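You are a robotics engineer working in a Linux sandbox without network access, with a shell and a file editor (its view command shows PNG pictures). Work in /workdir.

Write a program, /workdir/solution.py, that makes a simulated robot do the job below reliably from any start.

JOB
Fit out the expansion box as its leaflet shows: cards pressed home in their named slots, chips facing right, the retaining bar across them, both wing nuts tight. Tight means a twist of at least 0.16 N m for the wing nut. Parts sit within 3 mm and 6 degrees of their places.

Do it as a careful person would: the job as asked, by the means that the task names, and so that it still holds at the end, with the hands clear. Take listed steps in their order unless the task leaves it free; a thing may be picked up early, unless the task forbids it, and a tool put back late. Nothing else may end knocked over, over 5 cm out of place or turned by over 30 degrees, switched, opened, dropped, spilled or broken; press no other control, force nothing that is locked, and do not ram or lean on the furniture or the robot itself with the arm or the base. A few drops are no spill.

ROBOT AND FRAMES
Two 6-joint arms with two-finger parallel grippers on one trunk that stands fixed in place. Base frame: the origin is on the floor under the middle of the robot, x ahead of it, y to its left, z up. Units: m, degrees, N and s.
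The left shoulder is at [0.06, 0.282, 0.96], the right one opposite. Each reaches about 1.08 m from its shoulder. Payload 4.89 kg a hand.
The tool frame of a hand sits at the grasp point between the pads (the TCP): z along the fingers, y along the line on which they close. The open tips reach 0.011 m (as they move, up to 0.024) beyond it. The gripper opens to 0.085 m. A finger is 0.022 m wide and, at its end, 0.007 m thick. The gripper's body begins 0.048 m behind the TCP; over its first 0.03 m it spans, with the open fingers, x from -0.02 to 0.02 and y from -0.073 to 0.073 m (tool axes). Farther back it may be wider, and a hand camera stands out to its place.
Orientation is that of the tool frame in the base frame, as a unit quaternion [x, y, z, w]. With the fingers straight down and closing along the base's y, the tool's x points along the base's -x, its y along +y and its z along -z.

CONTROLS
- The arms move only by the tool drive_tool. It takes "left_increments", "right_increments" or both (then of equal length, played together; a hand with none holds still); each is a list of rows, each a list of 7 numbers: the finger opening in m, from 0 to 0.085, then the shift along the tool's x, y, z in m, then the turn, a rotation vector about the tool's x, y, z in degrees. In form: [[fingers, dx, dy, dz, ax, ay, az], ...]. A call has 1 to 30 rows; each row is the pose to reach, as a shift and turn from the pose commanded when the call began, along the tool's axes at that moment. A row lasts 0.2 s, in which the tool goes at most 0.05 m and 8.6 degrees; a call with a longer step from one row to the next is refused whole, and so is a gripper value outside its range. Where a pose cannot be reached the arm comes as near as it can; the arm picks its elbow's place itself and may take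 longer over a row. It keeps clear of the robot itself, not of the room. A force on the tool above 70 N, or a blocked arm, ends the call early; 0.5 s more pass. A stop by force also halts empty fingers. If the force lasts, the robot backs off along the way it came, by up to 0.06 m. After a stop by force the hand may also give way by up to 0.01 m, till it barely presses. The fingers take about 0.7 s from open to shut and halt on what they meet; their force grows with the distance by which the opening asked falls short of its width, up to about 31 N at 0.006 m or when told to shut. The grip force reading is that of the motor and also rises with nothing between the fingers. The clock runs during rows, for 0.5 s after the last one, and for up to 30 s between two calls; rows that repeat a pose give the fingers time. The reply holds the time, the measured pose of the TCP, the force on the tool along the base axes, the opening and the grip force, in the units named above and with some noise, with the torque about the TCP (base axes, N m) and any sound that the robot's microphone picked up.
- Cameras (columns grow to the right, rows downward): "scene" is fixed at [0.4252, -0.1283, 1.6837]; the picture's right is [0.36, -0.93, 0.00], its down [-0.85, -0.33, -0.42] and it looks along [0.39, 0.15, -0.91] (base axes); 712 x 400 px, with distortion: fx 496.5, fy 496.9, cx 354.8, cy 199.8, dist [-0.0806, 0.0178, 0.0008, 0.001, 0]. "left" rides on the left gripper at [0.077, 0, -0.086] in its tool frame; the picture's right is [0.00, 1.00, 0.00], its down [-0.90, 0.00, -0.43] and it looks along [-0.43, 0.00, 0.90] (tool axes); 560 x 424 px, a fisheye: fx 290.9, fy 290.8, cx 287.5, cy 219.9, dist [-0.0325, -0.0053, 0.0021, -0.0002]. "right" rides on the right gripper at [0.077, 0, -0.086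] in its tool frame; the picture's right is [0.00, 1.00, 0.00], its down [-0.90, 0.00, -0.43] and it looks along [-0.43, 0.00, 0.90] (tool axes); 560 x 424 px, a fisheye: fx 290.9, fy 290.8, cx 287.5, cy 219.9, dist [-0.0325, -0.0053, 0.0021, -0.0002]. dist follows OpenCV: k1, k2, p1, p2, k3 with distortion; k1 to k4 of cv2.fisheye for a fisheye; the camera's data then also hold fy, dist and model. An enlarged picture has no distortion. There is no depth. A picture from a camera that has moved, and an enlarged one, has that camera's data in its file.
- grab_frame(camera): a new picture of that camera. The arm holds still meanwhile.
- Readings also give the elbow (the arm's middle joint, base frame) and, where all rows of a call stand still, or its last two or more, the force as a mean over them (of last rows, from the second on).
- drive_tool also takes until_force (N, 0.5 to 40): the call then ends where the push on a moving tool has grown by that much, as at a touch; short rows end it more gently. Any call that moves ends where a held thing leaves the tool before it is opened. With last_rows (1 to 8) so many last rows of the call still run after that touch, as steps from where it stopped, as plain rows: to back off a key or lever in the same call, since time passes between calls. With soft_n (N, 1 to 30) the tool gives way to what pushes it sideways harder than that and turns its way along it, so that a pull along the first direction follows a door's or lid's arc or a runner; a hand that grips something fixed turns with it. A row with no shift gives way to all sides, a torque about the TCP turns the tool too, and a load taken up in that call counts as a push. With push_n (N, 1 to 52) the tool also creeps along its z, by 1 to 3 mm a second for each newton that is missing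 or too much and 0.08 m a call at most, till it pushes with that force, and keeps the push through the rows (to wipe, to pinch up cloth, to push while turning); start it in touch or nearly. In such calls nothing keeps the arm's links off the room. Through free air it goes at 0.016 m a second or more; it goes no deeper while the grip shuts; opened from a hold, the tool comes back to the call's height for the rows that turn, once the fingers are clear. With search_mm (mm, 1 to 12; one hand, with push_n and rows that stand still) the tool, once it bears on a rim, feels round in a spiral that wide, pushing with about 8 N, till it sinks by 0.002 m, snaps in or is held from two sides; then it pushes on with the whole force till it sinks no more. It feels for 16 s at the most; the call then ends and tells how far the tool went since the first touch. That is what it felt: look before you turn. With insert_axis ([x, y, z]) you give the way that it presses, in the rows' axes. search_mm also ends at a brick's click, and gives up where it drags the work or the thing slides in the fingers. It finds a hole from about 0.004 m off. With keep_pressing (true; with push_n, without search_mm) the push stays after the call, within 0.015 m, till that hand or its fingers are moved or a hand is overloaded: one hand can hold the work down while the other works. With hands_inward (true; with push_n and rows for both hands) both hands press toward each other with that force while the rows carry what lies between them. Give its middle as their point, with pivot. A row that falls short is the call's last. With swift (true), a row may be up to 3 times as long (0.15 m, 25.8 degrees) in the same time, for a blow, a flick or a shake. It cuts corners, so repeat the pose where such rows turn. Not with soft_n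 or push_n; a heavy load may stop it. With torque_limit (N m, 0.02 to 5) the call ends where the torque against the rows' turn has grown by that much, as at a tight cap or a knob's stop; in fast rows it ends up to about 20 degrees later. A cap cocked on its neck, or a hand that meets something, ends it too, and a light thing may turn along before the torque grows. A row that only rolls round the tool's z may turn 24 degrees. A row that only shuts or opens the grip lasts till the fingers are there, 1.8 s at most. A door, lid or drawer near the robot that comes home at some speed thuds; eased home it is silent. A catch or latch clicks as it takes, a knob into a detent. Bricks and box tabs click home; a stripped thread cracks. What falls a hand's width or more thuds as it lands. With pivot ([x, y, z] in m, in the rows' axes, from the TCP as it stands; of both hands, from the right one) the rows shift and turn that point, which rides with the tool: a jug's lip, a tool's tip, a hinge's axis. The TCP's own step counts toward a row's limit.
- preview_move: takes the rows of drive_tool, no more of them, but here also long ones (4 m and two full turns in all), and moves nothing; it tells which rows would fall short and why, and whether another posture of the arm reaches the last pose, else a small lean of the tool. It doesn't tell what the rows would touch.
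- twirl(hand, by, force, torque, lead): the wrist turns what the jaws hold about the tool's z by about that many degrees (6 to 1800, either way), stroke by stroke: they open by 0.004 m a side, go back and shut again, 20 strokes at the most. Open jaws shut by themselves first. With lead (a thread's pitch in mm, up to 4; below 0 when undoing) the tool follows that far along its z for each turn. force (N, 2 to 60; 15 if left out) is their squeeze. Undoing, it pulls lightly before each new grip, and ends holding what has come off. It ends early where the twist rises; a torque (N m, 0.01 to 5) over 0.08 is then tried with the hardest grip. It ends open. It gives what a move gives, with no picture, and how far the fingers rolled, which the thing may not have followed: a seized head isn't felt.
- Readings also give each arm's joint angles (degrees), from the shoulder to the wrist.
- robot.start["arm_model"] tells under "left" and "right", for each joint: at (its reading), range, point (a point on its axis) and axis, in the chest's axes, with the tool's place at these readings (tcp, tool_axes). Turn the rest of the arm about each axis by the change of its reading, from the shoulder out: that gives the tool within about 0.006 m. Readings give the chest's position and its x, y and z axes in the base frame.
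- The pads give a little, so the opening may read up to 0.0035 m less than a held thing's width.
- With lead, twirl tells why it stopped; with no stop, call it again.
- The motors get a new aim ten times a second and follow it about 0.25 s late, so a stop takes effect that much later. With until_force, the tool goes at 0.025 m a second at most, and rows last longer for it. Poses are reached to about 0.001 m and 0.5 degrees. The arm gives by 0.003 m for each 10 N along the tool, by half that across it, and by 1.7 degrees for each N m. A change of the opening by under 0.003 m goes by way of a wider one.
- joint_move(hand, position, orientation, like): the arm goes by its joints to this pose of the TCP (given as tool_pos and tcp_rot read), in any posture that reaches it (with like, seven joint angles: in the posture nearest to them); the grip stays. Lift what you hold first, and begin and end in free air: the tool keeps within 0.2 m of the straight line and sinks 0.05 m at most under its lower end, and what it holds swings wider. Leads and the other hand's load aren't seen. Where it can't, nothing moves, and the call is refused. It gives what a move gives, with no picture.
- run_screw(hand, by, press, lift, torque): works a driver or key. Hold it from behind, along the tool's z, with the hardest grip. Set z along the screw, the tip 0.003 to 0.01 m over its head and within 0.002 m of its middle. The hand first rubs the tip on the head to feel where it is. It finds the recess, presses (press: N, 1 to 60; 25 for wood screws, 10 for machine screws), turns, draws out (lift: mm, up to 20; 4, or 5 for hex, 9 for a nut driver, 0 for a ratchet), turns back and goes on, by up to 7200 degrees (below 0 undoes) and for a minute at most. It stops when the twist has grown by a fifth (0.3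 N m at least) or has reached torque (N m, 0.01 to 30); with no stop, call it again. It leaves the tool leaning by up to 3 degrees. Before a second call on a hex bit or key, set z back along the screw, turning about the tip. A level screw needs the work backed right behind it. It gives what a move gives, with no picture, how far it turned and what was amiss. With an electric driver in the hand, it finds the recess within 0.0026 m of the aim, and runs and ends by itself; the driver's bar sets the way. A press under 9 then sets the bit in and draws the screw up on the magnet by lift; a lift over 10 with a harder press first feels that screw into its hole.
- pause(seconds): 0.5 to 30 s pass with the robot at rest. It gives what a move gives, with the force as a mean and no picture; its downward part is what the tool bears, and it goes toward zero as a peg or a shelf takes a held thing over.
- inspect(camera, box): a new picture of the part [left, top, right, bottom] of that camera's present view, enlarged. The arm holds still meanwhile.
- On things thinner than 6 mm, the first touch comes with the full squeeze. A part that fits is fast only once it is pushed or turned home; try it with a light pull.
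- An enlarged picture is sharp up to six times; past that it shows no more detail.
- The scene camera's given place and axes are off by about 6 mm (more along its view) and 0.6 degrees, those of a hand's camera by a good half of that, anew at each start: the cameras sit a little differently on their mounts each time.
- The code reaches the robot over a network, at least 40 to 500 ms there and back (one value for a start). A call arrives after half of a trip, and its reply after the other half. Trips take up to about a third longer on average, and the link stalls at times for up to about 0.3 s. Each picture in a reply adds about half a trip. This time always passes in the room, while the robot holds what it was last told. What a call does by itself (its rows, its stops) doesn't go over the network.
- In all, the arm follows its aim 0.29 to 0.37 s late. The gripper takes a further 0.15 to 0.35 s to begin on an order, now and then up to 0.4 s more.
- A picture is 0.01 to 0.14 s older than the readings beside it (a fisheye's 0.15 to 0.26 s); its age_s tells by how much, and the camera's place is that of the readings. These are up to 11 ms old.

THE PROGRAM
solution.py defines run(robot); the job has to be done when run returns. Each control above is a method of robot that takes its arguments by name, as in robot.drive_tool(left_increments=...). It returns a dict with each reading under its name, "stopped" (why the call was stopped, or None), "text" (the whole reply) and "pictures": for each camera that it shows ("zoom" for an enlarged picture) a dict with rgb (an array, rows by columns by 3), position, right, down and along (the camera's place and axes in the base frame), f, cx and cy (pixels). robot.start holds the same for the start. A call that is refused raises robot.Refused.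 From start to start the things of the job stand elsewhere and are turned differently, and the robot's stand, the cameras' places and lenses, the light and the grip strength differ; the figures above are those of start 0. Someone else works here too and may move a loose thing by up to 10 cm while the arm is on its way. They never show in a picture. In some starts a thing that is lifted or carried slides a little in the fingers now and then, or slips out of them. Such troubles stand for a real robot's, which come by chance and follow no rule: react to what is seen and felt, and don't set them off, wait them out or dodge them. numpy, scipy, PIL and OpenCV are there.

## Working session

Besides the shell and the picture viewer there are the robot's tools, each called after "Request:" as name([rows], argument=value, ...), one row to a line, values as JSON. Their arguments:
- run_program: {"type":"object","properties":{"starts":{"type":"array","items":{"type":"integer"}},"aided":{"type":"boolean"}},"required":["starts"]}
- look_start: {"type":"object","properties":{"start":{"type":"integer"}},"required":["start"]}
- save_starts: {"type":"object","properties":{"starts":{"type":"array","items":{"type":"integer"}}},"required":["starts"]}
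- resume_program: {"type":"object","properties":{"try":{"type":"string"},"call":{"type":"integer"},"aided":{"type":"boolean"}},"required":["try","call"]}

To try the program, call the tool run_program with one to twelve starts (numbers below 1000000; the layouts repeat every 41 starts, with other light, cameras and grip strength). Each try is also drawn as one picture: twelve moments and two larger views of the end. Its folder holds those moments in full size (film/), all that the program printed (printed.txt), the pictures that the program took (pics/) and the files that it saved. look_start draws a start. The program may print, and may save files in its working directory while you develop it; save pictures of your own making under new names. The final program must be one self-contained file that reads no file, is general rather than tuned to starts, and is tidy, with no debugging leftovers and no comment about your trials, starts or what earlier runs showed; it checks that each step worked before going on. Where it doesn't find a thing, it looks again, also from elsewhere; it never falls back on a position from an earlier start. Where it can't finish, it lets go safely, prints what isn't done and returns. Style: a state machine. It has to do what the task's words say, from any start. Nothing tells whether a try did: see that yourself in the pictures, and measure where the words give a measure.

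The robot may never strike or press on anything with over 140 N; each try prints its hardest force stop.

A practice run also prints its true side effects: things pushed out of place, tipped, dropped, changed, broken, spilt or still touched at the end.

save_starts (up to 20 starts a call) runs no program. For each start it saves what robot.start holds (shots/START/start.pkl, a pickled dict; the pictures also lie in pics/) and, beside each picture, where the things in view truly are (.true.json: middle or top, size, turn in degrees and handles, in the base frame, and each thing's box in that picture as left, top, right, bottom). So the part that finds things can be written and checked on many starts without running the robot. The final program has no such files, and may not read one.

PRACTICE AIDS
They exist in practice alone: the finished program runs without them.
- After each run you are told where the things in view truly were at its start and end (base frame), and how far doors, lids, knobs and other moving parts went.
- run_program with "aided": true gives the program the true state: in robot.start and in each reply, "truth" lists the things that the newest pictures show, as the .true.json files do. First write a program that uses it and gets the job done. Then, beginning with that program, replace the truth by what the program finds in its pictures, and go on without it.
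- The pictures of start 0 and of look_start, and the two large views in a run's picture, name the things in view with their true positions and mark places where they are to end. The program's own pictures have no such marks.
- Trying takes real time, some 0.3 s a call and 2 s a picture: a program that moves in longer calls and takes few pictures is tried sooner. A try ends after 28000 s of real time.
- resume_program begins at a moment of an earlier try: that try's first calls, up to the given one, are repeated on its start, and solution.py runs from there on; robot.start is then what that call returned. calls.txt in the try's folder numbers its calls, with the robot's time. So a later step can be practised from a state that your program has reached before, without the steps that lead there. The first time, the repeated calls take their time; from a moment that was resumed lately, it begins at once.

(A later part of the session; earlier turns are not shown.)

```bash
cd /workdir/dev; cat src/h_looks.py src/i_plans.py
```

```text
# -------------------------------------------------------------------------------------- looking

CALIBRATION_VIEWS = ((0.26, 0, 0), (0.25, 70, 0), (0.27, 45, 25), (0.27, -45, 25), (0.25, -70, 0), (0.2, 0, -12))
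BOX_RIM = corners([block(0.115, (-0.08, 0.063), RIM * np.ones(2))])


class Lookout(Workplace):
    """Finds and measures things with the hands' cameras."""

    def blockers(self, but=None):
        """Whatever may hide something from a camera, apart from the hands. The box comes first."""
        loads = [(arm.tool @ arm.held, arm.load.shape.solids) for arm in self.arms if arm.load and arm.load is not but]
        return [*self.standing(but), *self.backdrop, *loads]

    def box_near(self, point):
        """The box's pose, if a look at a point shows it."""
        arm = self.use(self.nearest_arm(point))
        self.look_at(arm, point, 0.5, lean=10)
        return next((place for cost, place in hunt_box(arm.whole_view()) if cost < 0.48), None)

    def leaflet_views(self, arm, away):
        """Three pictures side by side of what is behind the box, the middle one first."""
        point = self.box[:3, 3] + 0.12 * UP + 0.1 * direction(heading(self.box[:3, 3]))
        views = []
        for aside in (-0.06, 0, 0.06):
            self.look_at(arm, point, away, lean=30, aside=aside)
            views.append(arm.whole_view())
        return [views[1], views[0], views[2]]

    def fence_off(self, views):
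        """Measures the leaflet and the wall, which is taken to begin at the table's back edge."""
        found = find_leaflet(views, self.box)
        if found is None:
            raise Trouble("the leaflet is not to be seen")
        leaflet, half, back, top = found
        board = (leaflet @ pose(turn=(-np.degrees(np.arctan2(back, top)), 0, 0)),
                 [block(half + 0.006, (-0.008, 0.03), (0, np.hypot(back, top) + 0.006))])
        self.wall = find_back_edge(views, leaflet, [board])
        if self.wall is None:
            self.wall = leaflet @ pose((0, back + 0.035, 0))
        self.backdrop = [board, (self.wall, [block(2, (0, 2), 1)])]

    def calibrate(self, arm):
        """Takes an arm into use; the first time, measures its camera's seat and colours on the box."""
        self.use(arm)
        if not arm.calibrated:
            views = []
            for away, turn, lean in CALIBRATION_VIEWS:
                self.look_at(arm, put(self.box, UP * RIM), away, turn, lean)
                views.append(arm.view(put(self.box, BOX_RIM)))
            self.box = calibrate_camera(views, self.box, self.blockers()[1:])
            arm.balance, arm.calibrated = arm.balance * white_balance(views, self.box), True
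        return arm

    def measure_box(self, arm):
        """Measures the box anew. Returns whether it still stands where it stood."""
        before = self.box
        for away in (None, 0.25, 0.4):
            if away:
                self.look_at(arm, put(self.box, UP * RIM), away)
            guesses = [place for _, place in hunt_box(arm.whole_view())[:1]] if away else [self.box]
            for guess in guesses:
                guess = level((*guess[:2, 3], self.table), heading(guess[:3, 0]))
                place, share = locate([arm.view(put(guess, BOX_RIM))], BOX, guess, (0.006, 0.006, 0.0003, 0, 0, 2),
                                      self.blockers()[1:])
                if share > BOX.trust:
                    self.box = place
                    return not away and norm((place - before)[:3, 3]) < 0.005
        raise Trouble("the box is not to be seen")

    def measure(self, arm, part, guess, spread, more_views=()):
        """The part's pose, if the camera shows it near a guess."""
        model = part.model if tilt(guess) < 15 else part.shape.loose
        view = arm.view(put(guess, part.shape.points), max(0.01, *spread[:3]))
        for views, trust in [([*more_views, view], 0.85)] * len(more_views) + [([view], 1)]:
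            place, share = locate(views, model, guess, spread, self.blockers(part))
            if share > trust * model.trust:
                return place

    def side_views(self, points):
        """The parked hand's view of points near the box, set right by the box in the same picture."""
        if norm((points.mean(0) - self.box[:3, 3])) > 0.25:
            return []
        view = self.arm.partner.view(np.vstack([put(self.box, BOX_RIM), points]))
        place, share = locate([view], BOX, self.box, (0.012, 0.012, 0.012, 0.4, 0.4, 0.4), self.blockers()[1:])
        view.tool = self.box @ inv(place) @ view.tool
        return [view] if share > BOX.trust else []

    def measure_held(self, arm, more_views=None):
        """Measures how the part sits in the fingers, and returns by how much that has changed.
        A card shows its tilt only to the other hand's camera."""
        part, before = arm.load, arm.cargo()
        arm.come_to_rest()
        if more_views is None:
            more_views = self.side_views(put(arm.tool, before)) if part.shape is not NUT else []
        guess = arm.tool @ arm.held
        play = part.shape.play if tilt(guess) < 15 else (0.006, 0.006, 0.006, 6, 6, 6)
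        for wider in (1, 2.5):
            seen = self.measure(arm, part, guess, np.multiply(play, wider), more_views)
            if seen is not None:
                arm.held = inv(arm.tool) @ seen
                return np.abs(arm.cargo() - before).max()
        arm.slipped = True
        raise Trouble(f"the {part.name} is not to be seen in the {arm.name} hand")

    def search_points(self, part):
        """Where to look for a part: where it went missing or its like were seen, then along the table."""
        near = [part.lost] + [p.origin[:3, 3] for p in self.parts[::-1] if p.shape is part.shape and p.origin is not None]
        along = self.wall[:3, 0] * (1 if part.shape is CARD else -1)
        points = [point for point in near if point is not None][:1]
        points += [self.box[:3, 3] + step * along for step in (0.27, 0, -0.27, 0.42, -0.42)]
        return [np.r_[point[:2], self.table + 0.02] for point in points]

    def seen_in_box(self, arm, part, height):
        """The pose of a card or the bar, if it is in its place or within a height over it."""
        self.look_at(arm, put(self.box, part.seat[:3, 3]), 0.2)
        self.measure_box(arm)
        guess = shifted(self.box @ part.seat, UP * height / 2)
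        if part.shape is BAR:
            return self.measure(arm, part, guess, (height / 4, height / 4, height, 200 * height, 300 * height, 1))
        views = [arm.view(put(guess, corners(CARD_SOLIDS)), 0.02), self.face_view(arm, guess, 0.1)]
        spread = (0.002, 0.001 + height / 6, 0.002 + height / 2, 250 * height, 1 + 60 * height, 1)
        return self.read_card(arm, part, guess, spread, views)

    def search(self, part):
        """Looks for a part from one place after another; any likely sight of it gets a closer look."""
        seat = put(self.box, part.seat[:3, 3])
        if part.lost is not None and part.shape is not NUT and norm((part.lost - seat)[:2]) < 0.03:
            place = self.seen_in_box(self.calibrate(self.nearest_arm(seat)), part, part.shape.entry + 0.004)
            if place is not None:
                return place
        for point in self.search_points(part):
            arm = self.calibrate(self.nearest_arm(point))
            self.look_at(arm, point, 0.35)
            view = arm.view([point], 0.2)
            for sightings in (self.laid_out,) if part.lost is None else (self.fallen, self.laid_out):
                for examine, guess in sightings(view, part):
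                    if self.is_free(part, guess):
                        place = examine(self.calibrate(self.nearest_arm(guess[:3, 3])), part, guess)
                        if place is not None and self.is_free(part, place):
                            return place

    def is_free(self, part, place):
        """Whether a place is over the table and not that of another such part."""
        x, y, _ = put(inv(self.wall), place[:3, 3])
        return abs(x) < 0.62 and -0.5 < y < 0 and all(
            norm((other.pose - place)[:3, 3]) > 0.012 for other in self.parts
            if other is not part and other.model is part.model and other.pose is not None)

    def laid_out(self, view, part):
        """Sightings of a part that stands as it is laid out: each a way to examine it and a guess of its pose."""
        screens = [(self.box, [block(0.115, (-0.08, 0.063), (0, STUD_TOP + 0.02))]), *self.backdrop]
        if part.shape is NUT:
            options, examine = hunt_specks(view, self.table, screens), self.examine_nut
        elif part.shape is BAR:
            options, examine = hunt_bar(view, part.model, self.table, screens), self.examine_bar
        else:
            options, examine = hunt_card(view, part.model, self.table, screens)[:2], self.examine_card
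        return [(examine, guess) for cost, guess in options if cost < 0.55]

    def fallen(self, view, part):
        """Sightings of a part that may lie anyhow."""
        points = self.clue(view, part).blobs(part.shape.area)[:5]
        if part.lost is not None:
            points.sort(key=lambda point: norm((point - part.lost)[:2]))
        return [(self.examine_fallen, pose(point)) for point in points[:3]]

    def clue(self, view, part):
        things = [*self.standing(part), (self.box, TUB_SOLIDS), (self.box, [block(2, 2, (-0.1, 0))])]
        lookalikes = [(self.box, BOX_SOLIDS), *self.backdrop] + [(self.box, TUB_SOLIDS)] * (part.colour == GREEN)
        if part.colour == STEEL:
            lookalikes += [(place, solids) for place, solids in things if solids is BAR_SOLIDS or solids is NUT_SOLIDS]
        return Clue(view, part.colour, things, lookalikes)

    def examine_fallen(self, arm, part, guess):
        shape, views = part.shape, []
        points, margin = guess[None, :3, 3], shape.radius + 0.025
        for stations in (((0, 0), (0, 0.09), (0, -0.09)), ((-30, 0.04), (20, -0.04))):
            for lean, aside in stations:
                self.look_at(arm, points.mean(0), 0.24, lean=lean, aside=aside)
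                views.append(arm.view(points, margin))
            share, place = locate_loose([self.clue(view, part) for view in views], shape, points.mean(0),
                                        self.blockers(part), self.table)
            if share > shape.loose.trust:
                return place
            if share < (0.2 if shape is BAR else 0.35):
                break
            points, margin = put(place, corners(shape.solids)), 0.03

    def face_view(self, arm, place, aside):
        """A view of an upright card from so far off its plane, on the arm's side of it if above 0."""
        toward = place[:3, 0] @ direction(heading(arm.shoulder - place[:3, 3]))
        self.look_at(arm, put(place, (np.copysign(1, toward) * aside - 0.06 * toward, 0, 0)), 0.2)
        return arm.view(put(place, corners(CARD_SOLIDS)), 0.02)

    def examine_card(self, arm, card, guess):
        view = self.face_view(arm, guess, 0.08)
        options = [place for _, place in hunt_card(view, card.model, self.table, self.backdrop)]
        guess = next((place for place in options if norm((place - guess)[:3, 3]) < 0.04), guess)
        return self.read_card(arm, card, guess, (0.005, 0.006, 0.002, 3, 3, 4), [view])

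    def read_card(self, arm, card, guess, spread, views):
        """The pose of an upright card, chips toward +x, or None. Adds views until it is clear where the chips are."""
        blockers = self.blockers(card)
        for aside in (None, -0.08, 0.14, -0.14):
            if aside:
                views.append(self.face_view(arm, guess, aside))
            place, share = locate(views, card.model, guess, spread, blockers)
            if share < card.model.trust:
                return None
            side = chip_side(views, place, blockers)
            if abs(side) > 0.5:
                return place @ level((0, 0, 0), 0 if side > 0 else 180)

    def examine_bar(self, arm, bar, guess):
        self.look_at(arm, guess[:3, 3], 0.25)
        views, blockers = [arm.view(put(guess, corners(BAR_SOLIDS)), 0.015)], self.blockers(bar)
        place, share = locate(views, bar.model, guess, (0.012, 0.006, 0.002, 1, 2, 3), blockers)
        if share > bar.model.trust and bar_ends(views, place, blockers) > 0.52:
            return place

    def examine_nut(self, arm, nut, guess):
        self.look_at(arm, guess[:3, 3], 0.22)
        view = arm.view([guess[:3, 3]], 0.035)
        for _, place in hunt_nut(view, nut.model, guess[:3, 3]):
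            place, share = locate([view], nut.model, place, (0.002, 0.002, 0.0005, 0, 0, 6))
            if share > nut.model.trust:
                return place


# ------------------------------------------------------------------------------ choosing grasps

APPROACH = 0.05         # the last stretch to a part, which the fingers go along their own axis
STRADDLE = 0.015        # opening with which the pads clear a nut's hub and push its wings
AROUND = 0.044          # opening with which they pass round the wings
RIGHTING_LEAN = 60      # a nut grasped at about this angle to its axis is easily stood up on the table
SLANTS = (0, 12, -12, 24, -24, 34, -34, 122, -122)      # at which a nut may be put down; it lies at the last
STROKE = 104.0          # how far the wrist turns to each side of its middle


def backed(tool, way):
    return tool @ pose((0, 0, -way))


def hand_gap(first, second):
    """How far apart two hands keep on one part while the second comes and the first goes."""
    if not 45 < tilt(inv(first.tool) @ second.tool) < 155:
        return -1.0
    hand = np.vstack([hand_points(first.width), hand_points(first.opening)])
    other, gap = [*hand_solids(second.width), *hand_solids(second.opening)], 0.018
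    for going, coming in ((0, 0), (0, 0.025), (0.025, 0)):
        if gap > 0:
            gap = distance(put(inv(backed(second.tool, coming)) @ backed(first.tool, going), hand), other, gap)
    return gap


def clearance(tool, links, opening, points):
    """The least distance from the hand, the wrist and the forearm to any of the points, up to 0.01."""
    local = put(inv(tool), points)
    near = (np.abs(local[:, 1]) < 0.085) & (np.abs(local[:, 0] - 0.024) < 0.086) & (local[:, 2] < 0.035)
    links = links[links[:, 2] < points[:, 2].max(initial=0) + LINK_RADIUS + 0.01]
    return min([distance(local[near], hand_solids(opening), 0.01)]
               + [norm(points - link, axis=1).min() - LINK_RADIUS for link in links])


class Planner(Lookout):
    """Weighs the ways to take a part up, to pass it from hand to hand and to set it in."""

    def ease(self, arm, tools, opening, low):
        """Up to 1.4: how well an arm stands at all these poses, clear of low points; -inf if it cannot."""
        postures = [arm.posture(tool) for tool in tools]
        slack, roll = min(p.slack for p in postures), max(abs(p.roll) for p in postures)
        if slack < LEAST_SLACK or roll > ROLL_RANGE or any(p.folded or p.locked for p in postures):
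            return -np.inf
        room = gap = np.inf
        for tool, p in zip(tools, postures):
            lowest = min(put(tool, hand_points(opening))[:, 2].min() + 0.002, p.links[:, 2].min() - LINK_RADIUS - 0.02)
            room = min(room, self.room(arm, tool, opening))
            gap = min(gap, lowest - self.table, clearance(tool, p.links, opening, low))
            if room < 0.003 or gap < 0.0005:
                return -np.inf
        return (min(slack / 0.04, 1) * 0.6 + min(room / 0.05, 1) * 0.4 + min(gap / 0.004, 1) * 0.4
                - max(0.012 - room, 0) * 80 - roll / 1000)

    def best_seat(self, arm, part, grasp, low):
        """The ease and the pose of the best way to set in a part that is held so."""
        shape, held, best = part.shape, inv(grasp.tool), (-np.inf, None)
        for yaw in shape.turns if grasp.firm else ():
            seat = self.box @ part.seat @ level((0, 0, 0), yaw)
            tools = [seat @ level(UP * shape.release, turn) @ grasp.tool for turn in shape.sweep]
            if best[0] < 1.3 and np.ptp([arm.posture(tool).roll for tool in tools]) < 180:
                above = self.raised(arm, tools[0], grasp.width, put(held, shape.points))
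                best = max(best, (self.ease(arm, [*tools, above], grasp.width + 0.006, low), seat),
                           key=lambda option: option[0])
        return best

    def choose_grasp(self, part):
        """The arm and grasp that serve best at both ends; else the best for taking the part up; else None."""
        shape, low, best = part.shape, self.obstacles(but=part), (-np.inf, None)
        around = np.vstack([low, put(part.pose, shell(shape.solids))])
        for grasp in itertools.chain(shape.grasps, shape.makeshifts):
            tool = part.pose @ grasp.tool
            lean = 180 - tilt(tool)
            if lean > 65 or 1.4 - grasp.cost - lean / 40 - 3 * (not grasp.firm) <= best[0]:
                continue
            start = backed(tool, APPROACH)
            for arm in self.arms:
                cost = part.cost(grasp) + lean / 40 + 0.15 * (arm is not self.arm)
                if shape is NUT:
                    cost += max(180 - tilt(grasp.tool) - RIGHTING_LEAN, 0) / 20
                ease = self.ease(arm, [tool, backed(tool, 0.02), shifted(tool, UP * shape.lift)], grasp.opening, low)
                if ease - cost > best[0]:
                    ease = min(ease, self.ease(arm, [start, shifted(start, UP * 0.03)], grasp.opening, around))
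                if ease - cost > best[0]:
                    score = max(min(ease, self.best_seat(arm, part, grasp, low)[0]), ease - 3) - cost
                    best = max(best, (score, (arm, grasp)), key=lambda option: option[0])
        return best[1]

    def free_spots(self, low):
        """Points of the table that lie among the things on it, but not close to any."""
        known = np.vstack([low, *(part.origin[:3, 3] for part in self.parts if part.origin is not None),
                           self.backdrop[0][0][:3, 3]])
        hull = cv2.convexHull(np.float32(known[:, :2]))
        grid = put(self.box, [(x, y, 0) for x, y in itertools.product(np.arange(-0.4, 0.41, 0.03), repeat=2)])
        return [point for point in grid if cv2.pointPolygonTest(hull, tuple(point[:2]), False) > 0
                and norm(low[:, :2] - point[:2], axis=1).min() > 0.04 and self.is_open(point)]

    def is_open(self, point):
        return all(distance(put(inv(frame), [point]), solids, 1) > 0.05 for frame, solids in self.backdrop)

    def choose_spot(self, arm):
        """A pose in which to put a nut down for a better grasp: so nearly upright that it will stand, or
        else lying, with its top toward the arm."""
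        low, best = self.obstacles(), (-np.inf, None)
        outline = np.vstack([NUT_MODEL.edges[:, 0], put(inv(arm.held), hand_points(arm.grasp.opening))])
        for point, yaw, slant in itertools.product(self.free_spots(low), range(0, 360, 30), SLANTS):
            place = level(point, yaw) @ pose(turn=(slant, 0, 0))
            heights = put(place, outline)[:, 2] - self.table
            place = shifted(place, -UP * heights.min())
            tools, fall = [place @ inv(arm.held)], heights[:len(NUT_MODEL.edges)].min() - heights.min()
            cost = abs(slant) / 30 + (180 - tilt(tools[0])) / 60 + 150 * fall + 2 * norm(point - self.box[:3, 3])
            if fall < 0.006 and tilt(tools[0]) > 115 and 1.4 - cost > best[0]:
                tools += [backed(tools[0], APPROACH), shifted(tools[0], UP * 0.04)]
                if abs(slant) > 90:
                    tools.append(tool_pose(point + 0.008 * UP, heading(-place[:3, 2]), 47, tip_depth(WING_SPAN)))
                best = max(best, (self.ease(arm, tools, arm.grasp.opening, low) - cost, place),
                           key=lambda option: option[0])
        if best[1] is None:
            raise Trouble(f"there is no spot to put the {arm.load.name} down")
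        return best[1]

    def choose_meeting(self, giver):
        """Where to hold a part out, and the grasp with which the other hand is to take it: one with which
        that hand can set it in, or else one that leaves room for such a grasp by the giver."""
        part, low, first = giver.load, self.obstacles(), giver.hold()

        @cache
        def final(arm, grasp):
            return self.best_seat(arm, part, grasp, low)[0] > -np.inf

        gaps = {grasp: hand_gap(first, grasp) for grasp in part.shape.grasps + part.shape.makeshifts[:500]}
        options = sorted((grasp for grasp in gaps if gaps[grasp] > 0.004), key=lambda grasp: (
            part.cost(grasp) - gaps[grasp] / 0.012 + abs(tilt(inv(first.tool) @ grasp.tool) - 90) / 90))
        at_once = (grasp for grasp in options if final(giver.partner, grasp))
        and_back = (grasp for grasp in options if any(
            final(giver, last) and hand_gap(grasp, last) > 0.004 for last in part.shape.grasps))
        for grasp in itertools.chain(at_once, and_back):
            place = self.meeting_place(giver, first, grasp, low)
            if place is not None:
                return place, grasp
        raise Trouble(f"the hands cannot pass the {part.name}")

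    def meeting_place(self, giver, first, second, low):
        """The best pose for a part between both hands: low, over the box, each hand from its own side."""
        taker, shape = giver.partner, giver.load.shape
        up, left = -first.tool[:3, 2] - second.tool[:3, 2], giver.side * (second.tool - first.tool)[:3, 2]
        frame = pose(shape.middle)
        frame[:3, :3] = np.transpose([axis / norm(axis) for axis in (np.cross(left, up), left, up)])
        best = (-np.inf, None)
        for share, lean, turn, roll in itertools.product((0, 0.3, 0.6, 1), (0, 25, 50), (0, 25, -25), (0, 25, -25)):
            cost = share + (lean + abs(turn) + abs(roll)) / 150
            if 1.4 - cost <= best[0]:
                continue
            point = self.box[:3, 3] + share * ((0.55, 0, self.table) - self.box[:3, 3])
            place = level(point, heading(point) + turn) @ pose(turn=(roll, -lean, 0)) @ inv(frame)
            for arm, grasp in ((giver, first), (taker, second)):
                place = self.raised(arm, place @ grasp.tool, grasp.opening, put(inv(grasp.tool), shape.points))
                place = place @ inv(grasp.tool)
            place = shifted(place, UP * 0.02)
            tools = place @ first.tool, place @ second.tool
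            links = giver.posture(tools[0]).links, taker.posture(tools[1]).links
            if norm(links[0][:, None] - links[1], axis=2).min() > 2 * LINK_RADIUS + 0.04:
                ease = min(self.ease(arm, [tool, backed(tool, 2 * APPROACH)], WIDE_OPEN, low)
                           for arm, tool in zip((giver, taker), tools))
                best = max(best, (ease - cost, place), key=lambda option: option[0])
        return best[1]

    def spinners(self, arm, point):
        """(ease, arm, pose) of ways to set the tool on a stud, leaning only if reach asks for it."""
        options = []
        for lean in (0, 3, 6, 9):
            tool = tool_pose(point + UP * 0.015 * np.radians(lean), heading(point - arm.shoulder), lean,
                             tip_depth(STRADDLE))
            for turn in (0, 45, -45):
                middle = tool @ level((0, 0, 0), turn - arm.posture(tool).roll)
                tools = [shifted(middle, UP * 0.02) @ level((0, 0, 0), roll)
                         for roll in np.linspace(-STROKE, STROKE, 7)]
                ease = self.ease(arm, tools, AROUND, NO_POINTS)
                if ease > -np.inf:
                    options.append((ease - lean / 30 + 0.15 * (arm is self.arm), arm, middle))
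        return options
```

```bash
cd /workdir/dev; cat src/j_job.py z_dev.py; cat ed.py t13.py t14.py t20.py real.py
```

```text
# -------------------------------------------------------------------------------------- the job

TIGHT = 0.24            # N m, measured at rest; the job asks for 0.16
WING_PLAY = 28.0        # how far the wings lag behind the fingers that push them
NUDGES = [(0, 0), (0, 0), (0, 1), (0, -1), (1, 0), (-1, 0)]    # ways to shift the aim after so many misses
IN_PLACE = 0.0028
TRIES = 12


class Job(Planner):
    """The state machine. Each state is a method that returns the next one, or None at the end."""

    def __init__(self, robot):
        super().__init__(robot)
        self.first_views = [View(arm, arm.lens) for arm in self.arms]
        self.part = self.parts[0]
        self.tries = 0

    def run(self):
        state = self.find_box
        while state:
            try:
                state = state()
            except Trouble as trouble:
                print(trouble)
                state = self.recover

    def find_box(self):
        sightings = sorted((option for view in self.first_views for option in hunt_box(view)[:1]),
                           key=lambda option: option[0])
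        points = [place[:3, 3] for _, place in sightings] + [0.75 * direction(yaw) for yaw in (0, 40, -40)]
        self.arm = self.nearest_arm(points[0])
        self.park(self.arm.partner)
        for point in points:
            self.box = self.box_near(np.r_[point[:2], TABLE_HEIGHT + RIM])
            if self.box is not None:
                return self.survey
        raise Trouble("the box is not to be found")

    def survey(self):
        self.park(self.arm.partner)
        views = self.leaflet_views(self.arm, 0.55 - 0.04 * (self.tries % 3))
        self.fence_off(views)
        for arm in (self.arm, self.arm.partner):
            if norm(self.box[:3, 3] - arm.shoulder) < 1.0:
                self.calibrate(arm)
        self.fence_off(views)
        return self.take_stock

    def take_stock(self):
        """Finds all parts before any is moved, so that the hands know what is in their way."""
        for part in self.parts:
            if part.origin is None or part.lost is not None:
                self.find(part)
        return self.find_part

    def find(self, part):
        part.pose = self.search(part)
        if part.pose is None:
            part.lost = self.search_points(part)[0] if part.lost is None else part.lost
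            return
        part.lost = None
        if part.origin is None:
            part.origin = part.pose
            if len(part.shape.stand) and abs(part.pose[2, 3] - self.table - part.shape.rest) < 0.003:
                self.stands.append((part.pose, part.shape.stand))

    def doubt(self, reason):
        """The part is to be looked for anew, and so are the loose parts close to it."""
        point = put(self.part.pose, self.part.shape.middle)
        for other in self.parts:
            if not other.seated and other.pose is not None and norm(put(other.pose, other.shape.middle) - point) < 0.05:
                other.lost = put(other.pose, other.shape.middle)
        self.part.pose = None
        return Trouble(f"the {self.part.name} {reason}")

    def next_part(self):
        self.part.seated, self.part.done, self.tries = True, True, 0
        print(f"the {self.part.name} is in place")
        self.part = next((part for part in self.parts if not part.done), None)
        return self.find_part if self.part else self.finish

    def find_part(self):
        part = self.part
        if part.pose is None:
            self.find(part)
        if part.pose is None:
            self.tries += 2
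            raise Trouble(f"the {part.name} is not to be found")
        return self.next_part if part.shape is not NUT and self.offset() <= IN_PLACE else self.pick

    def take(self, arm, grasp, place):
        """From a little way off, slides the fingers round a part that has this pose, and grips it."""
        part, tool, start = self.part, place @ grasp.tool, arm.aim
        arm.settle(backed(tool, APPROACH - 0.01), UP * tip_depth(grasp.opening))
        arrived = arm.feel((APPROACH - 0.01) * tool[:3, 2])
        if not arrived and put(inv(tool), arm.tool[:3, 3])[2] > -0.003:
            arm.move(backed(arm.tool, 0.001), rest=1)
            arrived = True
        if arrived:
            arm.grip(0)
        if not arrived or abs(arm.width - grasp.width) > (0.003 if grasp.width > 0.007 else 0.005):
            part.failed.append(grasp)
            arm.grip(grasp.opening)
            arm.move(backed(arm.aim, APPROACH), start, step=0.015)
            return False
        arm.load, arm.grasp, arm.held, arm.slipped = part, grasp, inv(grasp.tool), False
        return True

    def pick(self):
        part, choice = self.part, self.choose_grasp(self.part)
        if choice is None:
            self.tries += 2
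            raise self.doubt("lies where no hand can grasp it")
        arm, grasp = choice
        self.travel(self.calibrate(arm), backed(part.pose @ grasp.tool, APPROACH), grasp.opening)
        spread = (0.004, 0.004, 0.0005, 0.3, 0.5, 6 if part.shape is NUT else 2) if tilt(part.pose) < 4 \
            else (0.002, 0.002, 0.002, 1, 1, 1)
        seen = self.measure(arm, part, part.pose, spread)
        if seen is None:
            raise self.doubt("is not where it was")
        if not self.take(arm, grasp, seen):
            raise self.doubt("was not gripped")
        part.pose = seen
        if part.shape is CARD and grasp.firm and self.offset() < 0.015 and part.misses % 3:
            return self.press_card
        arm.shift(UP * 0.024, step=0.008, rest=0)
        arm.shift(UP * (part.shape.lift - 0.024), step=0.025, rest=0)
        return self.carry

    def put_down(self):
        """Puts a nut on the table to take it anew, for this hand cannot set it on as it holds it."""
        arm, nut = self.arm, self.part
        self.tries += 1
        if self.tries > TRIES:
            return self.give_up
        self.measure_held(arm)
        self.travel(arm, shifted(self.choose_spot(arm) @ inv(arm.held), UP * 0.02))
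        if self.measure_held(arm) > 0.003:
            return self.put_down
        arm.feel(-UP * 0.022, force=2.5, step=0.002)
        nut.go_missing(self.let_go(arm))
        return self.find_part

    def hand_over(self):
        """The other hand takes the part, for this one cannot set it in as it holds it."""
        giver, taker, part = self.arm, self.arm.partner, self.part
        self.tries += 1
        if self.tries > TRIES:
            return self.give_up
        self.park(taker)
        place, grasp = self.choose_meeting(giver)
        self.travel(giver, place @ inv(giver.held))
        self.travel(taker, backed(place @ grasp.tool, 2 * APPROACH), grasp.opening)
        if self.measure_held(giver, [taker.view(put(place, part.shape.points))] if taker.calibrated else []) > 0.005:
            return self.hand_over
        if not self.take(taker, grasp, giver.tool @ giver.held):
            raise Trouble(f"the {taker.name} hand did not get hold of the {part.name}")
        giver.load, self.arm = None, taker
        giver.grip(giver.grasp.opening)
        giver.move(backed(giver.aim, 2 * APPROACH), step=0.015, rest=0)
        self.park(giver)
        return self.carry

    def carry(self):
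        """Brings the part to just over its place, measuring both the box and the part as it is held."""
        arm, part = self.arm, self.part
        ease, seat = self.best_seat(arm, part, arm.hold(), self.obstacles())
        if ease == -np.inf:
            return self.put_down if part.shape is NUT else self.hand_over
        self.park(arm.partner)
        nudge = np.multiply(NUDGES[part.misses % len(NUDGES)], 0.0009)
        seat = pose((*nudge, 0)) @ inv(self.box) @ seat
        over = shifted(self.box @ seat @ inv(arm.held), UP * (part.shape.entry + 0.02))
        self.travel(arm, self.raised(arm, over, arm.width, arm.cargo()))
        if not self.measure_box(arm):
            raise Trouble("the box has moved")
        for _ in range(4):
            steady = self.measure_held(arm) < 0.0012
            tool = shifted(self.box @ seat @ inv(arm.held), UP * (part.shape.entry + 0.005))
            nose = put(arm.held, UP * part.shape.solids[:, 0, 2].min())
            near = norm(put(tool, nose) - put(arm.tool, nose)) < 0.003
            if not near:
                arm.move(shifted(tool, UP * (arm.aim[2, 3] - tool[2, 3])), tool, step=0.015, rest=1)
            arm.settle(tool, nose)
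            if near and steady:
                break
        return {CARD: self.press_card, BAR: self.lower_bar, NUT: self.start_nut}[part.shape]

    def height_left(self):
        """How far the held part still is above its place."""
        return (self.arm.tool @ self.arm.held - self.box @ self.part.seat)[2, 3]

    def missed(self, reason):
        self.part.misses += 1
        return Trouble(f"the {self.part.name} {reason}")

    def let_go(self, arm, extra=0.008):
        arm.load, place = None, arm.tool @ arm.held
        arm.grip(arm.width + extra)
        arm.shift(UP * 0.04, step=0.015)
        return place

    def press_card(self):
        arm, card = self.arm, self.part
        arm.heard = ""
        arm.feel(UP * (0.013 - self.height_left()), force=10)
        if self.height_left() > 0.03:
            raise self.missed("missed its guides")
        for force in (12, 12 + 4 * min(card.misses, 3)):
            arm.shift(-UP * (self.height_left() + 0.012), step=0.003, rest=1, until_force=force)
            if arm.heard:
                break
        card.pose = self.let_go(arm)
        return self.check_seat

    def lower_bar(self):
        arm, bar = self.arm, self.part
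        arm.feel(UP * (0.001 - self.height_left()), step=0.003)
        arm.shift(UP * 0.001, rest=1)
        self.measure_held(arm)
        ends = put(arm.tool @ arm.held, [(x, 0, 0) for x in POST_X])[:, 2] - self.table - BAR_HOME
        if ends.max() > BAR.entry - 0.004:
            raise self.missed("missed a stud")
        bar.pose = self.let_go(arm)
        return self.check_seat

    def offset(self):
        """How far any corner of the part, as last seen, is from where it belongs."""
        part = self.part
        points = corners(part.shape.solids[:2])
        return min(norm(put(part.pose, points) - put(self.box @ part.seat @ level((0, 0, 0), yaw), points), axis=1).max()
                   for yaw in part.shape.turns)

    def check_seat(self):
        seen = self.seen_in_box(self.arm, self.part, 0.008)
        if seen is None:
            self.part.go_missing(self.part.pose)
        else:
            self.part.pose = seen
        if seen is None or self.offset() > IN_PLACE:
            raise self.missed("does not sit in its place")
        return self.next_part

    def start_nut(self):
        """Turns the nut onto its thread, and makes sure with a light pull before letting go."""
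        arm, nut = self.arm, self.part
        arm.shift(-UP * 0.012, step=0.002, rest=0, until_force=2.5)
        arm.shift(-UP * 0.0012, rest=1)
        axis = (arm.tool @ arm.held)[:3, 3]
        arm.move(*(turned(arm.aim, axis, UP * yaw) for yaw in np.linspace(0, NUT.sweep[-1], 13)[1:]))
        arm.shift(UP * 0.004, step=0.002, rest=3)
        if arm.force[2] > -1.5:
            raise self.missed("did not take its thread")
        arm.shift(-UP * 0.003, rest=1)
        nut.pose = self.let_go(arm)
        nut.seated = True
        return self.run_nut_down

    def run_nut_down(self):
        """Pushes the wings round, half a turn at a stroke, until the nut bears and then is tight."""
        nut = self.part
        point = put(self.box, nut.seat[:3, 3]) + UP * 0.003
        options = [option for arm in self.arms for option in self.spinners(arm, point)]
        if not options:
            raise Trouble(f"no hand reaches the {nut.name}")
        arm = self.calibrate(max(options, key=lambda option: option[0])[1])
        self.look_at(arm, point, 0.18)
        self.measure_box(arm)
        point = put(self.box, nut.seat[:3, 3]) + UP * 0.003
        seen = self.measure(arm, nut, level(point, heading(nut.pose[:3, 0])), (0.0015, 0.0015, 0.005, 0, 0, 90))
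        if seen is None or norm((seen[:3, 3] - point)[:2]) > 0.003:
            nut.go_missing(nut.pose)
            raise Trouble(f"the {nut.name} is not on its stud")
        nut.pose = seen
        middle = max(self.spinners(arm, point), key=lambda option: option[0])[2]
        wings = heading(middle[:3, 0]) - heading(seen[:3, 0])
        roll = (wings + STROKE) % 180 - STROKE
        target = middle @ level((0, 0, 0), roll)
        self.travel(arm, shifted(target, UP * 0.03), AROUND)
        arm.settle(shifted(target, UP * 0.03), UP * tip_depth(STRADDLE))
        if not arm.feel(-UP * 0.03):
            raise Trouble(f"the fingers met the {nut.name}")
        for _ in range(20):
            arm.grip(STRADDLE)
            if arm.width > STRADDLE + 0.004:
                raise Trouble(f"the fingers are askew on the {nut.name}")
            tight = arm.roll(STROKE - roll, torque_limit=0.12) and self.tighten(arm)
            arm.grip(AROUND)
            if tight:
                arm.shift(UP * 0.04)
                return self.next_part
            reached = turn_of(inv(middle) @ arm.aim)[2]
            roll = (reached - WING_PLAY + STROKE + 2) % 180 - STROKE - 2
            arm.roll(roll - reached, middle @ level((0, 0, 0), roll))
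        raise Trouble(f"the {nut.name} does not come tight")

    def twist(self, arm):
        """The twist that the fingers put on the nut, once it has come to rest."""
        readings = []
        for seconds in (1.5, 0.5, 0.5, 0.5, 0.5):
            arm.wait(seconds)
            readings.append(-arm.moment @ arm.tool[:3, 2])
            if np.mean(readings) < TIGHT - 0.04:
                break
        return np.mean(readings)

    def tighten(self, arm):
        """Turns on in small steps while the nut bears. Returns whether it is tight."""
        for attempt in range(12):
            twist = self.twist(arm)
            if twist >= TIGHT:
                print(f"the {self.part.name} is tight at {twist:.2f} N m")
                return True
            step = np.clip((TIGHT - twist) * 80, 4, 12)
            if twist < 0.05 and attempt > 2 or arm.posture(arm.aim).roll + step > ROLL_RANGE:
                break
            arm.drive([arm.aim @ level((0, 0, 0), step * share) for share in (0.25, 0.5, 0.75, 1)])
        return False

    def recover(self):
        self.tries += 1
        for arm in self.arms:
            arm.wait()
            if arm.load and arm.has_lost_hold():
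                arm.load.go_missing(arm.tool @ arm.held)
                arm.load = None
                arm.grip(0.02)
        if self.tries > TRIES or self.part is None:
            return self.give_up if self.tries < TRIES + 6 else None
        if self.box is None:
            return self.find_box
        if not any(arm.calibrated for arm in self.arms):
            return self.survey
        if self.arm.load:
            return self.carry
        if self.part.seated:
            return self.run_nut_down
        return self.take_stock

    def give_up(self):
        """Puts down what is still in a hand, as near as can be to where it came from."""
        for arm in self.arms:
            if arm.load:
                self.park(arm.partner)
                back = arm.load.origin @ inv(arm.held)
                if not arm.grasp.firm:
                    back[:3, :3] = arm.aim[:3, :3]
                self.travel(arm, self.within_reach(arm, self.raised(arm, back, arm.width, arm.cargo()), LEAST_SLACK, 0.012))
                arm.feel(-UP * (put(arm.aim, arm.cargo())[:, 2].min() - self.table + 0.005))
                self.let_go(arm)
        return self.finish

    def finish(self):
        for arm in self.arms:
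            self.park(arm)


def run(robot):
    job = Job(robot)
    job.run()
    left = [part.name for part in job.parts if not part.done]
    print("not done: " + ", ".join(left) if left else "the expansion box is fitted out")


# ================= dev: logging only
import pickle, traceback, time, sys, zlib
np.set_printoptions(precision=1, suppress=True, linewidth=200, floatmode='fixed')
CUR=[None]; LOG=[]; FITS=[]; TR={'now':[]}; CLOCK=[0,0]; JOB=[None]; VERBOSE=False; STOP=None; SKIP=()
DEV=open('dev.txt','w')
def say(*a): print(f'{CLOCK[0]:.0f}s c{CLOCK[1]}',*a,file=DEV,flush=True)
P=print
def print(*a,**k):
    if k: P(*a,**k)
    else: say(*a)
class Spy:
    def __init__(s,r): s.r=r; s.start=r.start; s.Refused=r.Refused; s.take(r.start)
    def take(s,rep):
        CLOCK[0]=rep.get('time_s',CLOCK[0])
        if rep.get('truth') is not None: TR['now']=rep['truth']
        if rep.get('stopped') and 'as much as was asked' not in rep['stopped'] and 'amount asked' not in rep['stopped']: say('stopped:',rep['stopped'])
        for l in rep['text'].splitlines():
            if 'short by' in l or 'out of reach' in l: say(l,rep['left_joint angles'],rep['right_joint angles'])
            if l.startswith('heard') and l.strip() not in('heard: snap','heard: pop'): say(l)
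    def __getattr__(s,n):
        def f(**k):
            CLOCK[1]+=1; rep=getattr(s.r,n)(**k); s.take(rep); return rep
        return f
def chain():
    return [f.name for f in traceback.extract_stack() if f.name not in('<module>','run','_vinit','chain','_locate','<listcomp>','<genexpr>')][-6:]
_vi=View.__init__
def _vinit(self,arm,picture):
    _vi(self,arm,picture); j=JOB[0]; self.n=len(LOG); self.truth=TR['now']
    LOG.append(dict(tag=chain(),part=j and j.part and j.part.name,hand=arm.name,pic=dict(picture),tool=arm.tool,width=arm.width,truth=TR['now'],clock=list(CLOCK),
        held=arm.held if arm.load else None,hands=self.hands,mount=arm.mount,balance=arm.balance,box=j and j.box,backdrop=j and j.backdrop))
View.__init__=_vinit
def who(model):
    if model is BOX: return 'expansion box',None
    for p in JOB[0].parts:
        if p.model is model: return ('wing nut' if p.shape is NUT else p.name),p.shape
    p=CUR[0]
    if p.shape.loose is model: return ('wing nut' if p.shape is NUT else p.name),p.shape
    return '?',None
def versus(name,shape,place,truth):
    ts=[t for t in truth if t['name']==name]
    if not ts: return ''
    c=put(place,{None:(0,-.0085,.06),CARD:(0,0,-.043),BAR:(0,0,-.004),NUT:(0,0,.0083)}[shape])
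    t=min(ts,key=lambda t:norm(c-t['centre'])); dy=(heading(place[:3,0])-t['yaw']+90)%180-90
    return f"err {(c-t['centre'])*1000} yaw {dy:.1f} tilt {np.degrees(np.arccos(np.clip(place[2,2],-1,1))):.1f}/{t['tilt']}", norm(c-t['centre'])>.002 or abs(dy)>(4 if shape is NUT else 1.6) and t['tilt']<10
_loc=locate
def _locate(views,model,guess,spread,blockers=()):
    place,share=_loc(views,model,guess,spread,blockers); name,shape=who(model); ch=chain()
    FITS.append(dict(views=[v.n for v in views],name=name,guess=guess,spread=spread,blockers=blockers,place=place,share=share,tag=ch,tools=[v.tool for v in views],mount=views[0].arm.mount))
    FITS[-1]['loose']=bool(shape and model is shape.loose)
    if 'calibrate_camera' in ch or 'rated' in ch: return place,share
    v=versus(name,shape,place,views[-1].truth); d=inv(guess)@place
    if VERBOSE or share<model.trust+.04*(len(views)==1) or v and v[1] and 'side_views' not in ch or norm(d[:3,3])>.004 and 'measure_held' in ch:
        say(f'fit{len(FITS)-1} v{views[-1].n}','/'.join(ch[-3:]),views[0].arm.name,name,f'share {share:.2f}','moved',d[:3,3]*1000,turn_of(d),v and v[0])
    return place,share
locate=_locate
_ll=locate_loose
def locate_loose(clues,shape,point,blockers,table):
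    t0=time.time(); share,place=_ll(clues,shape,point,blockers,table); name=who(shape.loose)[0]; v=versus(name,shape,place,clues[-1].view.truth)
    FITS.append(dict(FITS[-1],place=place,share=share,guess=pose(point)))
    say(f'LOOSE fit{len(FITS)-1} v{clues[0].view.n}-{clues[-1].view.n}',name,f'share {share:.2f} at',point*1000,v and v[0],f'{time.time()-t0:.0f}s')
    return share,place
def desc(g): return f'{"firm" if g.firm else "makeshift"} w{g.width*1000:.0f} at {put(g.tool,UP*tip_depth(g.width))*1000} lean {180-tilt(g.tool):.0f} cost {g.cost:.2f}'
NOTURN=False; DROP=None; NDROP=1
class DJob(Job):
    def run_nut_down(self):
        return self.next_part if NOTURN else Job.run_nut_down(self)
    def choose_grasp(self,part):
        CUR[0]=part; t0=time.time(); r=Job.choose_grasp(self,part)
        if r is None: say('NO GRASP',part.name,part.pose.round(5).tolist()); return r
        arm,g=r
        if not g.firm or part.misses or tilt(part.pose)>4 or tilt(g.tool)<155 or time.time()-t0>8: say('grasp',part.name,arm.name,desc(g),f'world lean {180-tilt(part.pose@g.tool):.0f} {time.time()-t0:.0f}s')
        return arm,g
    def choose_meeting(self,giver):
        t0=time.time(); place,g=Job.choose_meeting(self,giver); say('meeting',place[:3,3]*1000,f'tilt {tilt(place):.0f}',desc(g),f'gap {hand_gap(giver.hold(),g)*1000:.0f} {time.time()-t0:.0f}s'); return place,g
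    def choose_spot(self,arm):
        t0=time.time(); P_=Job.choose_spot(self,arm); say('spot',P_[:3,3]*1000,f'tilt {tilt(P_):.0f} lean {180-tilt(P_@inv(arm.held)):.0f} {time.time()-t0:.0f}s'); return P_
    def take(self,arm,grasp,place):
        ok=Job.take(self,arm,grasp,place)
        if not ok or not grasp.firm: say('take',ok,f'width {arm.width*1000:.1f}/{grasp.width*1000:.1f}',arm.force)
        return ok
    def carry(self):
        arm,part=self.arm,self.part
        if DROP and DROP(part) and getattr(part,'dropped',0)<NDROP and (NDROP==1 or arm.grasp.firm):
            part.dropped=getattr(part,'dropped',0)+1; self.tries=0; rng=np.random.default_rng(int(abs(self.box[0,3]*1e6)+len(LOG)))
            seat=self.best_seat(arm,part,arm.hold(),self.obstacles())[1]; seat=self.box@part.seat if seat is None else seat
            goal=self.raised(arm,seat@inv(arm.held),arm.width,arm.cargo()); rows=[]
            old=arm.drive; arm.drive=lambda tools,**k: rows.extend(tools)
            self.travel(arm,goal); del arm.drive
            k=int(rng.uniform(0,1)*len(rows)); arm.drive(rows[:k+1]); arm.opening=arm.width+.006; arm.drive([arm.aim]); part.go_missing(arm.tool@arm.held); arm.load=None
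            raise Trouble('DROPPED on purpose')
        return Job.carry(self)
    def search(self,part):
        CUR[0]=part; place=Job.search(self,part)
        if place is None: say('NOT FOUND',part.name,[t for t in TR['now'] if t['name'] in part.name])
        return place
    def give_up(self):
        if not GALLERY or self.part is None or any(a.load for a in self.arms): return Job.give_up(self)
        say('SKIPPED',self.part.name); self.part.done=True; self.part.lost=None; self.tries=0; self.part=next((p for p in self.parts if not p.done),None)
        return self.find_part if self.part else self.finish
GALLERY=False
def run(robot):
    job=DJob(Spy(robot)); JOB[0]=job; state=job.find_box; t0=time.time(); n=0
    for p in job.parts:
        if p.name in SKIP: p.done=True
    job.part=next(p for p in job.parts if not p.done)
    try:
        while state:
            if VERBOSE or state.__name__ not in('find_part','pick','carry','press_card','lower_bar','check_seat','next_part','start_nut','run_nut_down','recover','take_stock'): say(state.__name__,job.part and job.part.name,job.arm.name)
            CUR[0]=job.part
            if STOP and STOP(job,state): break
            try: state=state()
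            except Trouble as t: say('TROUBLE',state.__name__,t); n+=1; state=job.recover
    except Exception as e: traceback.print_exc(file=DEV); DEV.flush(); P('CRASH',repr(e))
    finally:
        P(n,'troubles; left:',[p.name for p in job.parts if not p.done],CLOCK,len(LOG),'views',f'{time.time()-t0:.0f}s real')
        pickle.dump((LOG,FITS),open('log.pkl','wb'))
def sub(f,a,b,n=1):
    f='/workdir/dev/'+(f if '/' in f or f.startswith('z_') or f=='off.py' else 'src/'+f)
    s=open(f).read(); assert s.count(a)>=1,(f,a); assert n==0 or s.count(a)==n,(f,a,s.count(a)); open(f,'w').write(s.replace(a,b))
def cut(f,a,b,new):
    "replace from a up to (not including) b"
    f='/workdir/dev/'+(f if '/' in f or f.startswith('z_') or f=='off.py' else 'src/'+f)
    s=open(f).read(); assert s.count(a)==1,(f,a,s.count(a)); i=s.index(a); j=s.index(b,i+1) if b else len(s); open(f,'w').write(s[:i]+new+s[j:])
"planner on random lying poses"
from real import *
j,L=realjob(sys.argv[1]); kind=sys.argv[2]; N=int(sys.argv[3]); rng=np.random.default_rng(1)
def desc(g): return f'{"firm" if g.firm else "make"} w{g.width*1000:.0f} at {(put(g.tool,UP*tip_depth(g.width))*1000).round()} lean {180-tilt(g.tool):.0f}'
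k={'card':2,'bar':5,'edge':5,'nut':6,'up':6}[kind]
for p in j.parts[:k]: p.seated=True
p=j.parts[k]; j.part=p; low=j.obstacles(but=p); n=0
while n<N:
    R={'card':pose(turn=(0,rng.choice([87,-87]),0)),'bar':np.eye(4),'edge':pose(turn=(90,0,0)),'nut':pose(turn=(122,0,0)),'up':np.eye(4)}[kind]
    P=level(put(j.wall,(rng.uniform(-.4,.4),rng.uniform(-.38,-.08),0)),rng.uniform(0,360))@R; pts=put(P,shell(p.shape.solids)); P[2,3]+=j.table-pts[:,2].min()+(.002 if kind=='nut' else 0); pts=put(P,shell(p.shape.solids))
    d=np.sqrt(((pts[:,None,:2]-low[::3,:2])**2).sum(2).min())
    if d<.004 or d>.06 or distance(put(inv(j.backdrop[0][0]),pts),j.backdrop[0][1],1)<.002 or put(inv(j.backdrop[0][0]),pts)[:,1].max()>0 or distance(put(inv(j.box),pts),[block(.11,.06,1)],1)<0: continue
    n+=1; p.pose=P; t0=time.time()
    for a in j.arms: a.load=None
    r=j.choose_grasp(p)
    if r is None: print(f'd {d:.3f}',P[:2,3],'NO GRASP'); continue
    arm,g=r
    s=f'd {d:.3f} {P[:2,3].round(2)} {arm.name[0]} {desc(g)} wl {180-tilt(P@g.tool):.0f} {time.time()-t0:.0f}s'
    for step in range(3):
        arm.load,arm.grasp,arm.held=p,g,inv(g.tool); arm.partner.load=None
        if j.best_seat(arm,p,g,j.obstacles())[0]>-np.inf: break
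        t0=time.time()
        if p.shape is NUT:
            try: P=j.choose_spot(arm)
            except Trouble: s+=' NO SPOT'; break
            s+=f' -> spot {P[:2,3].round(2)} tilt {tilt(P):.0f} lean {180-tilt(P@g.tool):.0f} {time.time()-t0:.0f}s'; arm.load=None
            p.pose=P if tilt(P)>90 else level((*P[:2,3],j.table),heading(P[:3,0])); r=j.choose_grasp(p)
            if r is None: s+=' NO GRASP'; break
            arm,g=r; s+=f' {arm.name[0]} {desc(g)}'; continue
        try: place,g2=j.choose_meeting(arm)
        except Trouble: s+=' NO MEETING'; break
        s+=f' -> {desc(g2)} gap {hand_gap(g,g2)*1000:.0f} at {(put(place,p.shape.middle)-j.box[:3,3]).round(2)} {time.time()-t0:.0f}s'; g=g2; arm=arm.partner
    print(s,flush=True)
from real import *
def desc(g): return f'{"" if g.firm else "MAKE "}{put(g.tool,UP*tip_depth(g.width))[2]*1000:.0f}/{180-tilt(g.tool):.0f}'
for run in sys.argv[1:]:
    try: j,L=realjob(run)
    except Exception as e: print(run,'x',repr(e)); continue
    s=run
    for p in j.parts:
        t0=time.time()
        try:
            arm,g=j.choose_grasp(p); j.arm=arm; e=j.best_seat(arm,p,g,j.obstacles(but=p))[0]
            s+=f' | {arm.name[0]} {desc(g)} e{e:.1f} {time.time()-t0:.0f}s'
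            if e==-np.inf:
                arm.load,arm.grasp,arm.held=p,g,inv(g.tool); place,g2=j.choose_meeting(arm); s+=f' -> {desc(g2)} gap {hand_gap(g,g2)*1000:.0f}'; arm.load=None
        except Trouble as t: s+=' | NONE'
        p.seated=True
    print(s,flush=True)
"search views with steel support and blobs"
from real import *
ims=[]
for a in sys.argv[1:]:
    run,n=a.split(':'); j,L=realjob(run,int(n)); e=L[int(n)]; v=mk(e); p=j.parts[6]; j.parts[7].pose=None
    c=j.clue(v,p); b=c.blobs(NUT.area)
    im=draw(v,(),1,a); d=ImageDraw.Draw(im)
    for k,q in enumerate(b): u=v.pixels(q[None])[0]; d.ellipse([u[0]-9,u[1]-9,u[0]+9,u[1]+9],outline='red'); d.text((u[0]+9,u[1]-9),str(k),fill='red')
    for t in tr(e,'wing nut'): u=v.pixels(np.array([t['centre']]))[0]; d.rectangle([u[0]-14,u[1]-14,u[0]+14,u[1]+14],outline='lime')
    m=Image.fromarray(np.uint8(np.where(c.support==1,255,np.where(c.support>0,90,0)))).convert('RGB')
    ims+=[im,m]
sheet([i.resize((420,420)) for i in ims],4)
from off import *
def realjob(run,n=-1):
    "a Job rebuilt from a log: box, fence; parts from the truth"
    L,F=load(run); import lay
    j=Job(types.SimpleNamespace(start=lay.start(0))); e=L[n]; j.box=e['box']
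    lv=[x for x in L if 'leaflet_views' in x['tag']][:3]; last={x['hand']:x for x in L}
    vs=[mk(dict(x,mount=last[x['hand']]['mount'])) for x in lv]; j.fence_off([vs[1],vs[0],vs[2]])
    for a in j.arms: a.calibrated=True
    T=lay.layout(int(run.split('start')[1])%41); j.T=T
    nuts=list(T['wing nut'])
    for p in j.parts:
        t=nuts.pop() if p.shape is NUT else T[p.name][0]
        p.pose=p.origin=tpose(t,p.shape)
        if len(p.shape.stand): j.stands.append((p.pose,p.shape.stand))
    return j,L
```

```bash
cd /workdir/dev; cat off.py; ls /workdir; ls /workdir/runs | tail -60 | tr '\n' ' '; df -h /workdir | tail -1
```

```text
"offline harness: load the sources, make Views out of logs"
import glob,os,pickle,types,time,sys
SRC=sorted(os.path.basename(p) for p in glob.glob('/workdir/dev/src/[a-p]_*.py'))
for n in SRC: exec(compile(open('/workdir/dev/src/'+n).read(),n,'exec'))
from PIL import Image, ImageDraw
from geo import stack
np.set_printoptions(precision=4,suppress=True,linewidth=170)
class FArm:
    def __init__(s,name): s.name=name
def load(run):
    return pickle.load(open((glob.glob(f'/workdir/runs/{run}/log.pkl')+glob.glob(f'/workdir/runs/{run}_*/log.pkl'))[0],'rb'))
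def mk(e):
    a=FArm(e['hand']); a.tool=e['tool']; a.width=e['width']; a.mount=e['mount']; a.balance=e['balance']; a.partner=a; v=View(a,e['pic']); v.e=e; v.hands=e.get('hands',v.hands); return v
def tr(e,name): return [t for t in e['truth'] if t['name']==name]
def tbox(L,e=None):
    for x in ([e] if e else [])+L:
        t=tr(x,'expansion box')
        if t: return level((*t[0]['centre'][:2],.74),t[0]['yaw'])@pose((0,.0085,0))
def tpose(t,shape):
    c=np.array(t['centre'],float); return level(c+UP*{CARD:.043,BAR:.004,NUT:-.0083}[shape],t['yaw'])
def draw(v,pts=(),scale=1,label='',col='magenta',im=None):
    if im is None:
        im=Image.fromarray(np.clip(v.image,0,255).astype(np.uint8)); im=im.resize((int(im.width*scale),int(im.height*scale)),Image.LANCZOS)
    d=ImageDraw.Draw(im)
    if len(pts):
        for u in (v.pixels(pts)+.5)*scale: d.rectangle([u[0]-.6,u[1]-.6,u[0]+.4,u[1]+.4],fill=col)
    d.text((3,3),label,fill='cyan'); return im
def sheet(ims,cols=3,name='a'):
    w=max(i.width for i in ims); h=max(i.height for i in ims); S=Image.new('RGB',(w*min(cols,len(ims)),h*((len(ims)+cols-1)//cols)))
    for k,i in enumerate(ims): S.paste(i,(k%cols*w,k//cols*h))
    S.save(f'/workdir/view/{name}.png')
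def model_of(name,loose=False):
    if loose: return LOOSE_BAR if 'bar' in name else LOOSE_NUT if 'nut' in name else LOOSE_CARD
    return BOX if 'box' in name else BAR_MODEL if 'bar' in name else NUT_MODEL if 'nut' in name else card_model(COLOURS[name.split()[0]])
def fakejob(L,n):
    "a Job with the state of view n, roughly"
    import lay
    j=Job(types.SimpleNamespace(start=lay.start(0))); e=L[n]; j.box=e['box']; j.backdrop=e['backdrop']; return j
__pycache__
dev
mont.py
pics
runs
shots
solution.py
start0
tab.py
view
025_start9 026_start0 027_start1 027_start13 027_start3 027_start6 028_start10 028_start11 028_start13 028_start14 028_start15 028_start2 028_start22 028_start3 028_start31 028_start4 028_start7 028_start8 029_start10 029_start11 029_start13 029_start15 029_start2 029_start3 029_start7 029_start8 030_start10 030_start11 030_start13 030_start14 030_start15 030_start2 030_start22 030_start3 030_start31 030_start4 030_start7 030_start8 031_start13 031_start14 031_start15 031_start3 032_start11 032_start12 032_start16 032_start20 032_start3 032_start37 032_start5 032_start9 033_start11 033_start3 033_start5 033_start6 034_start0 034_start13 034_start17 034_start2 034_start7 034_start8 /dev/vda        252G  9.8G   72G  12% /
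```

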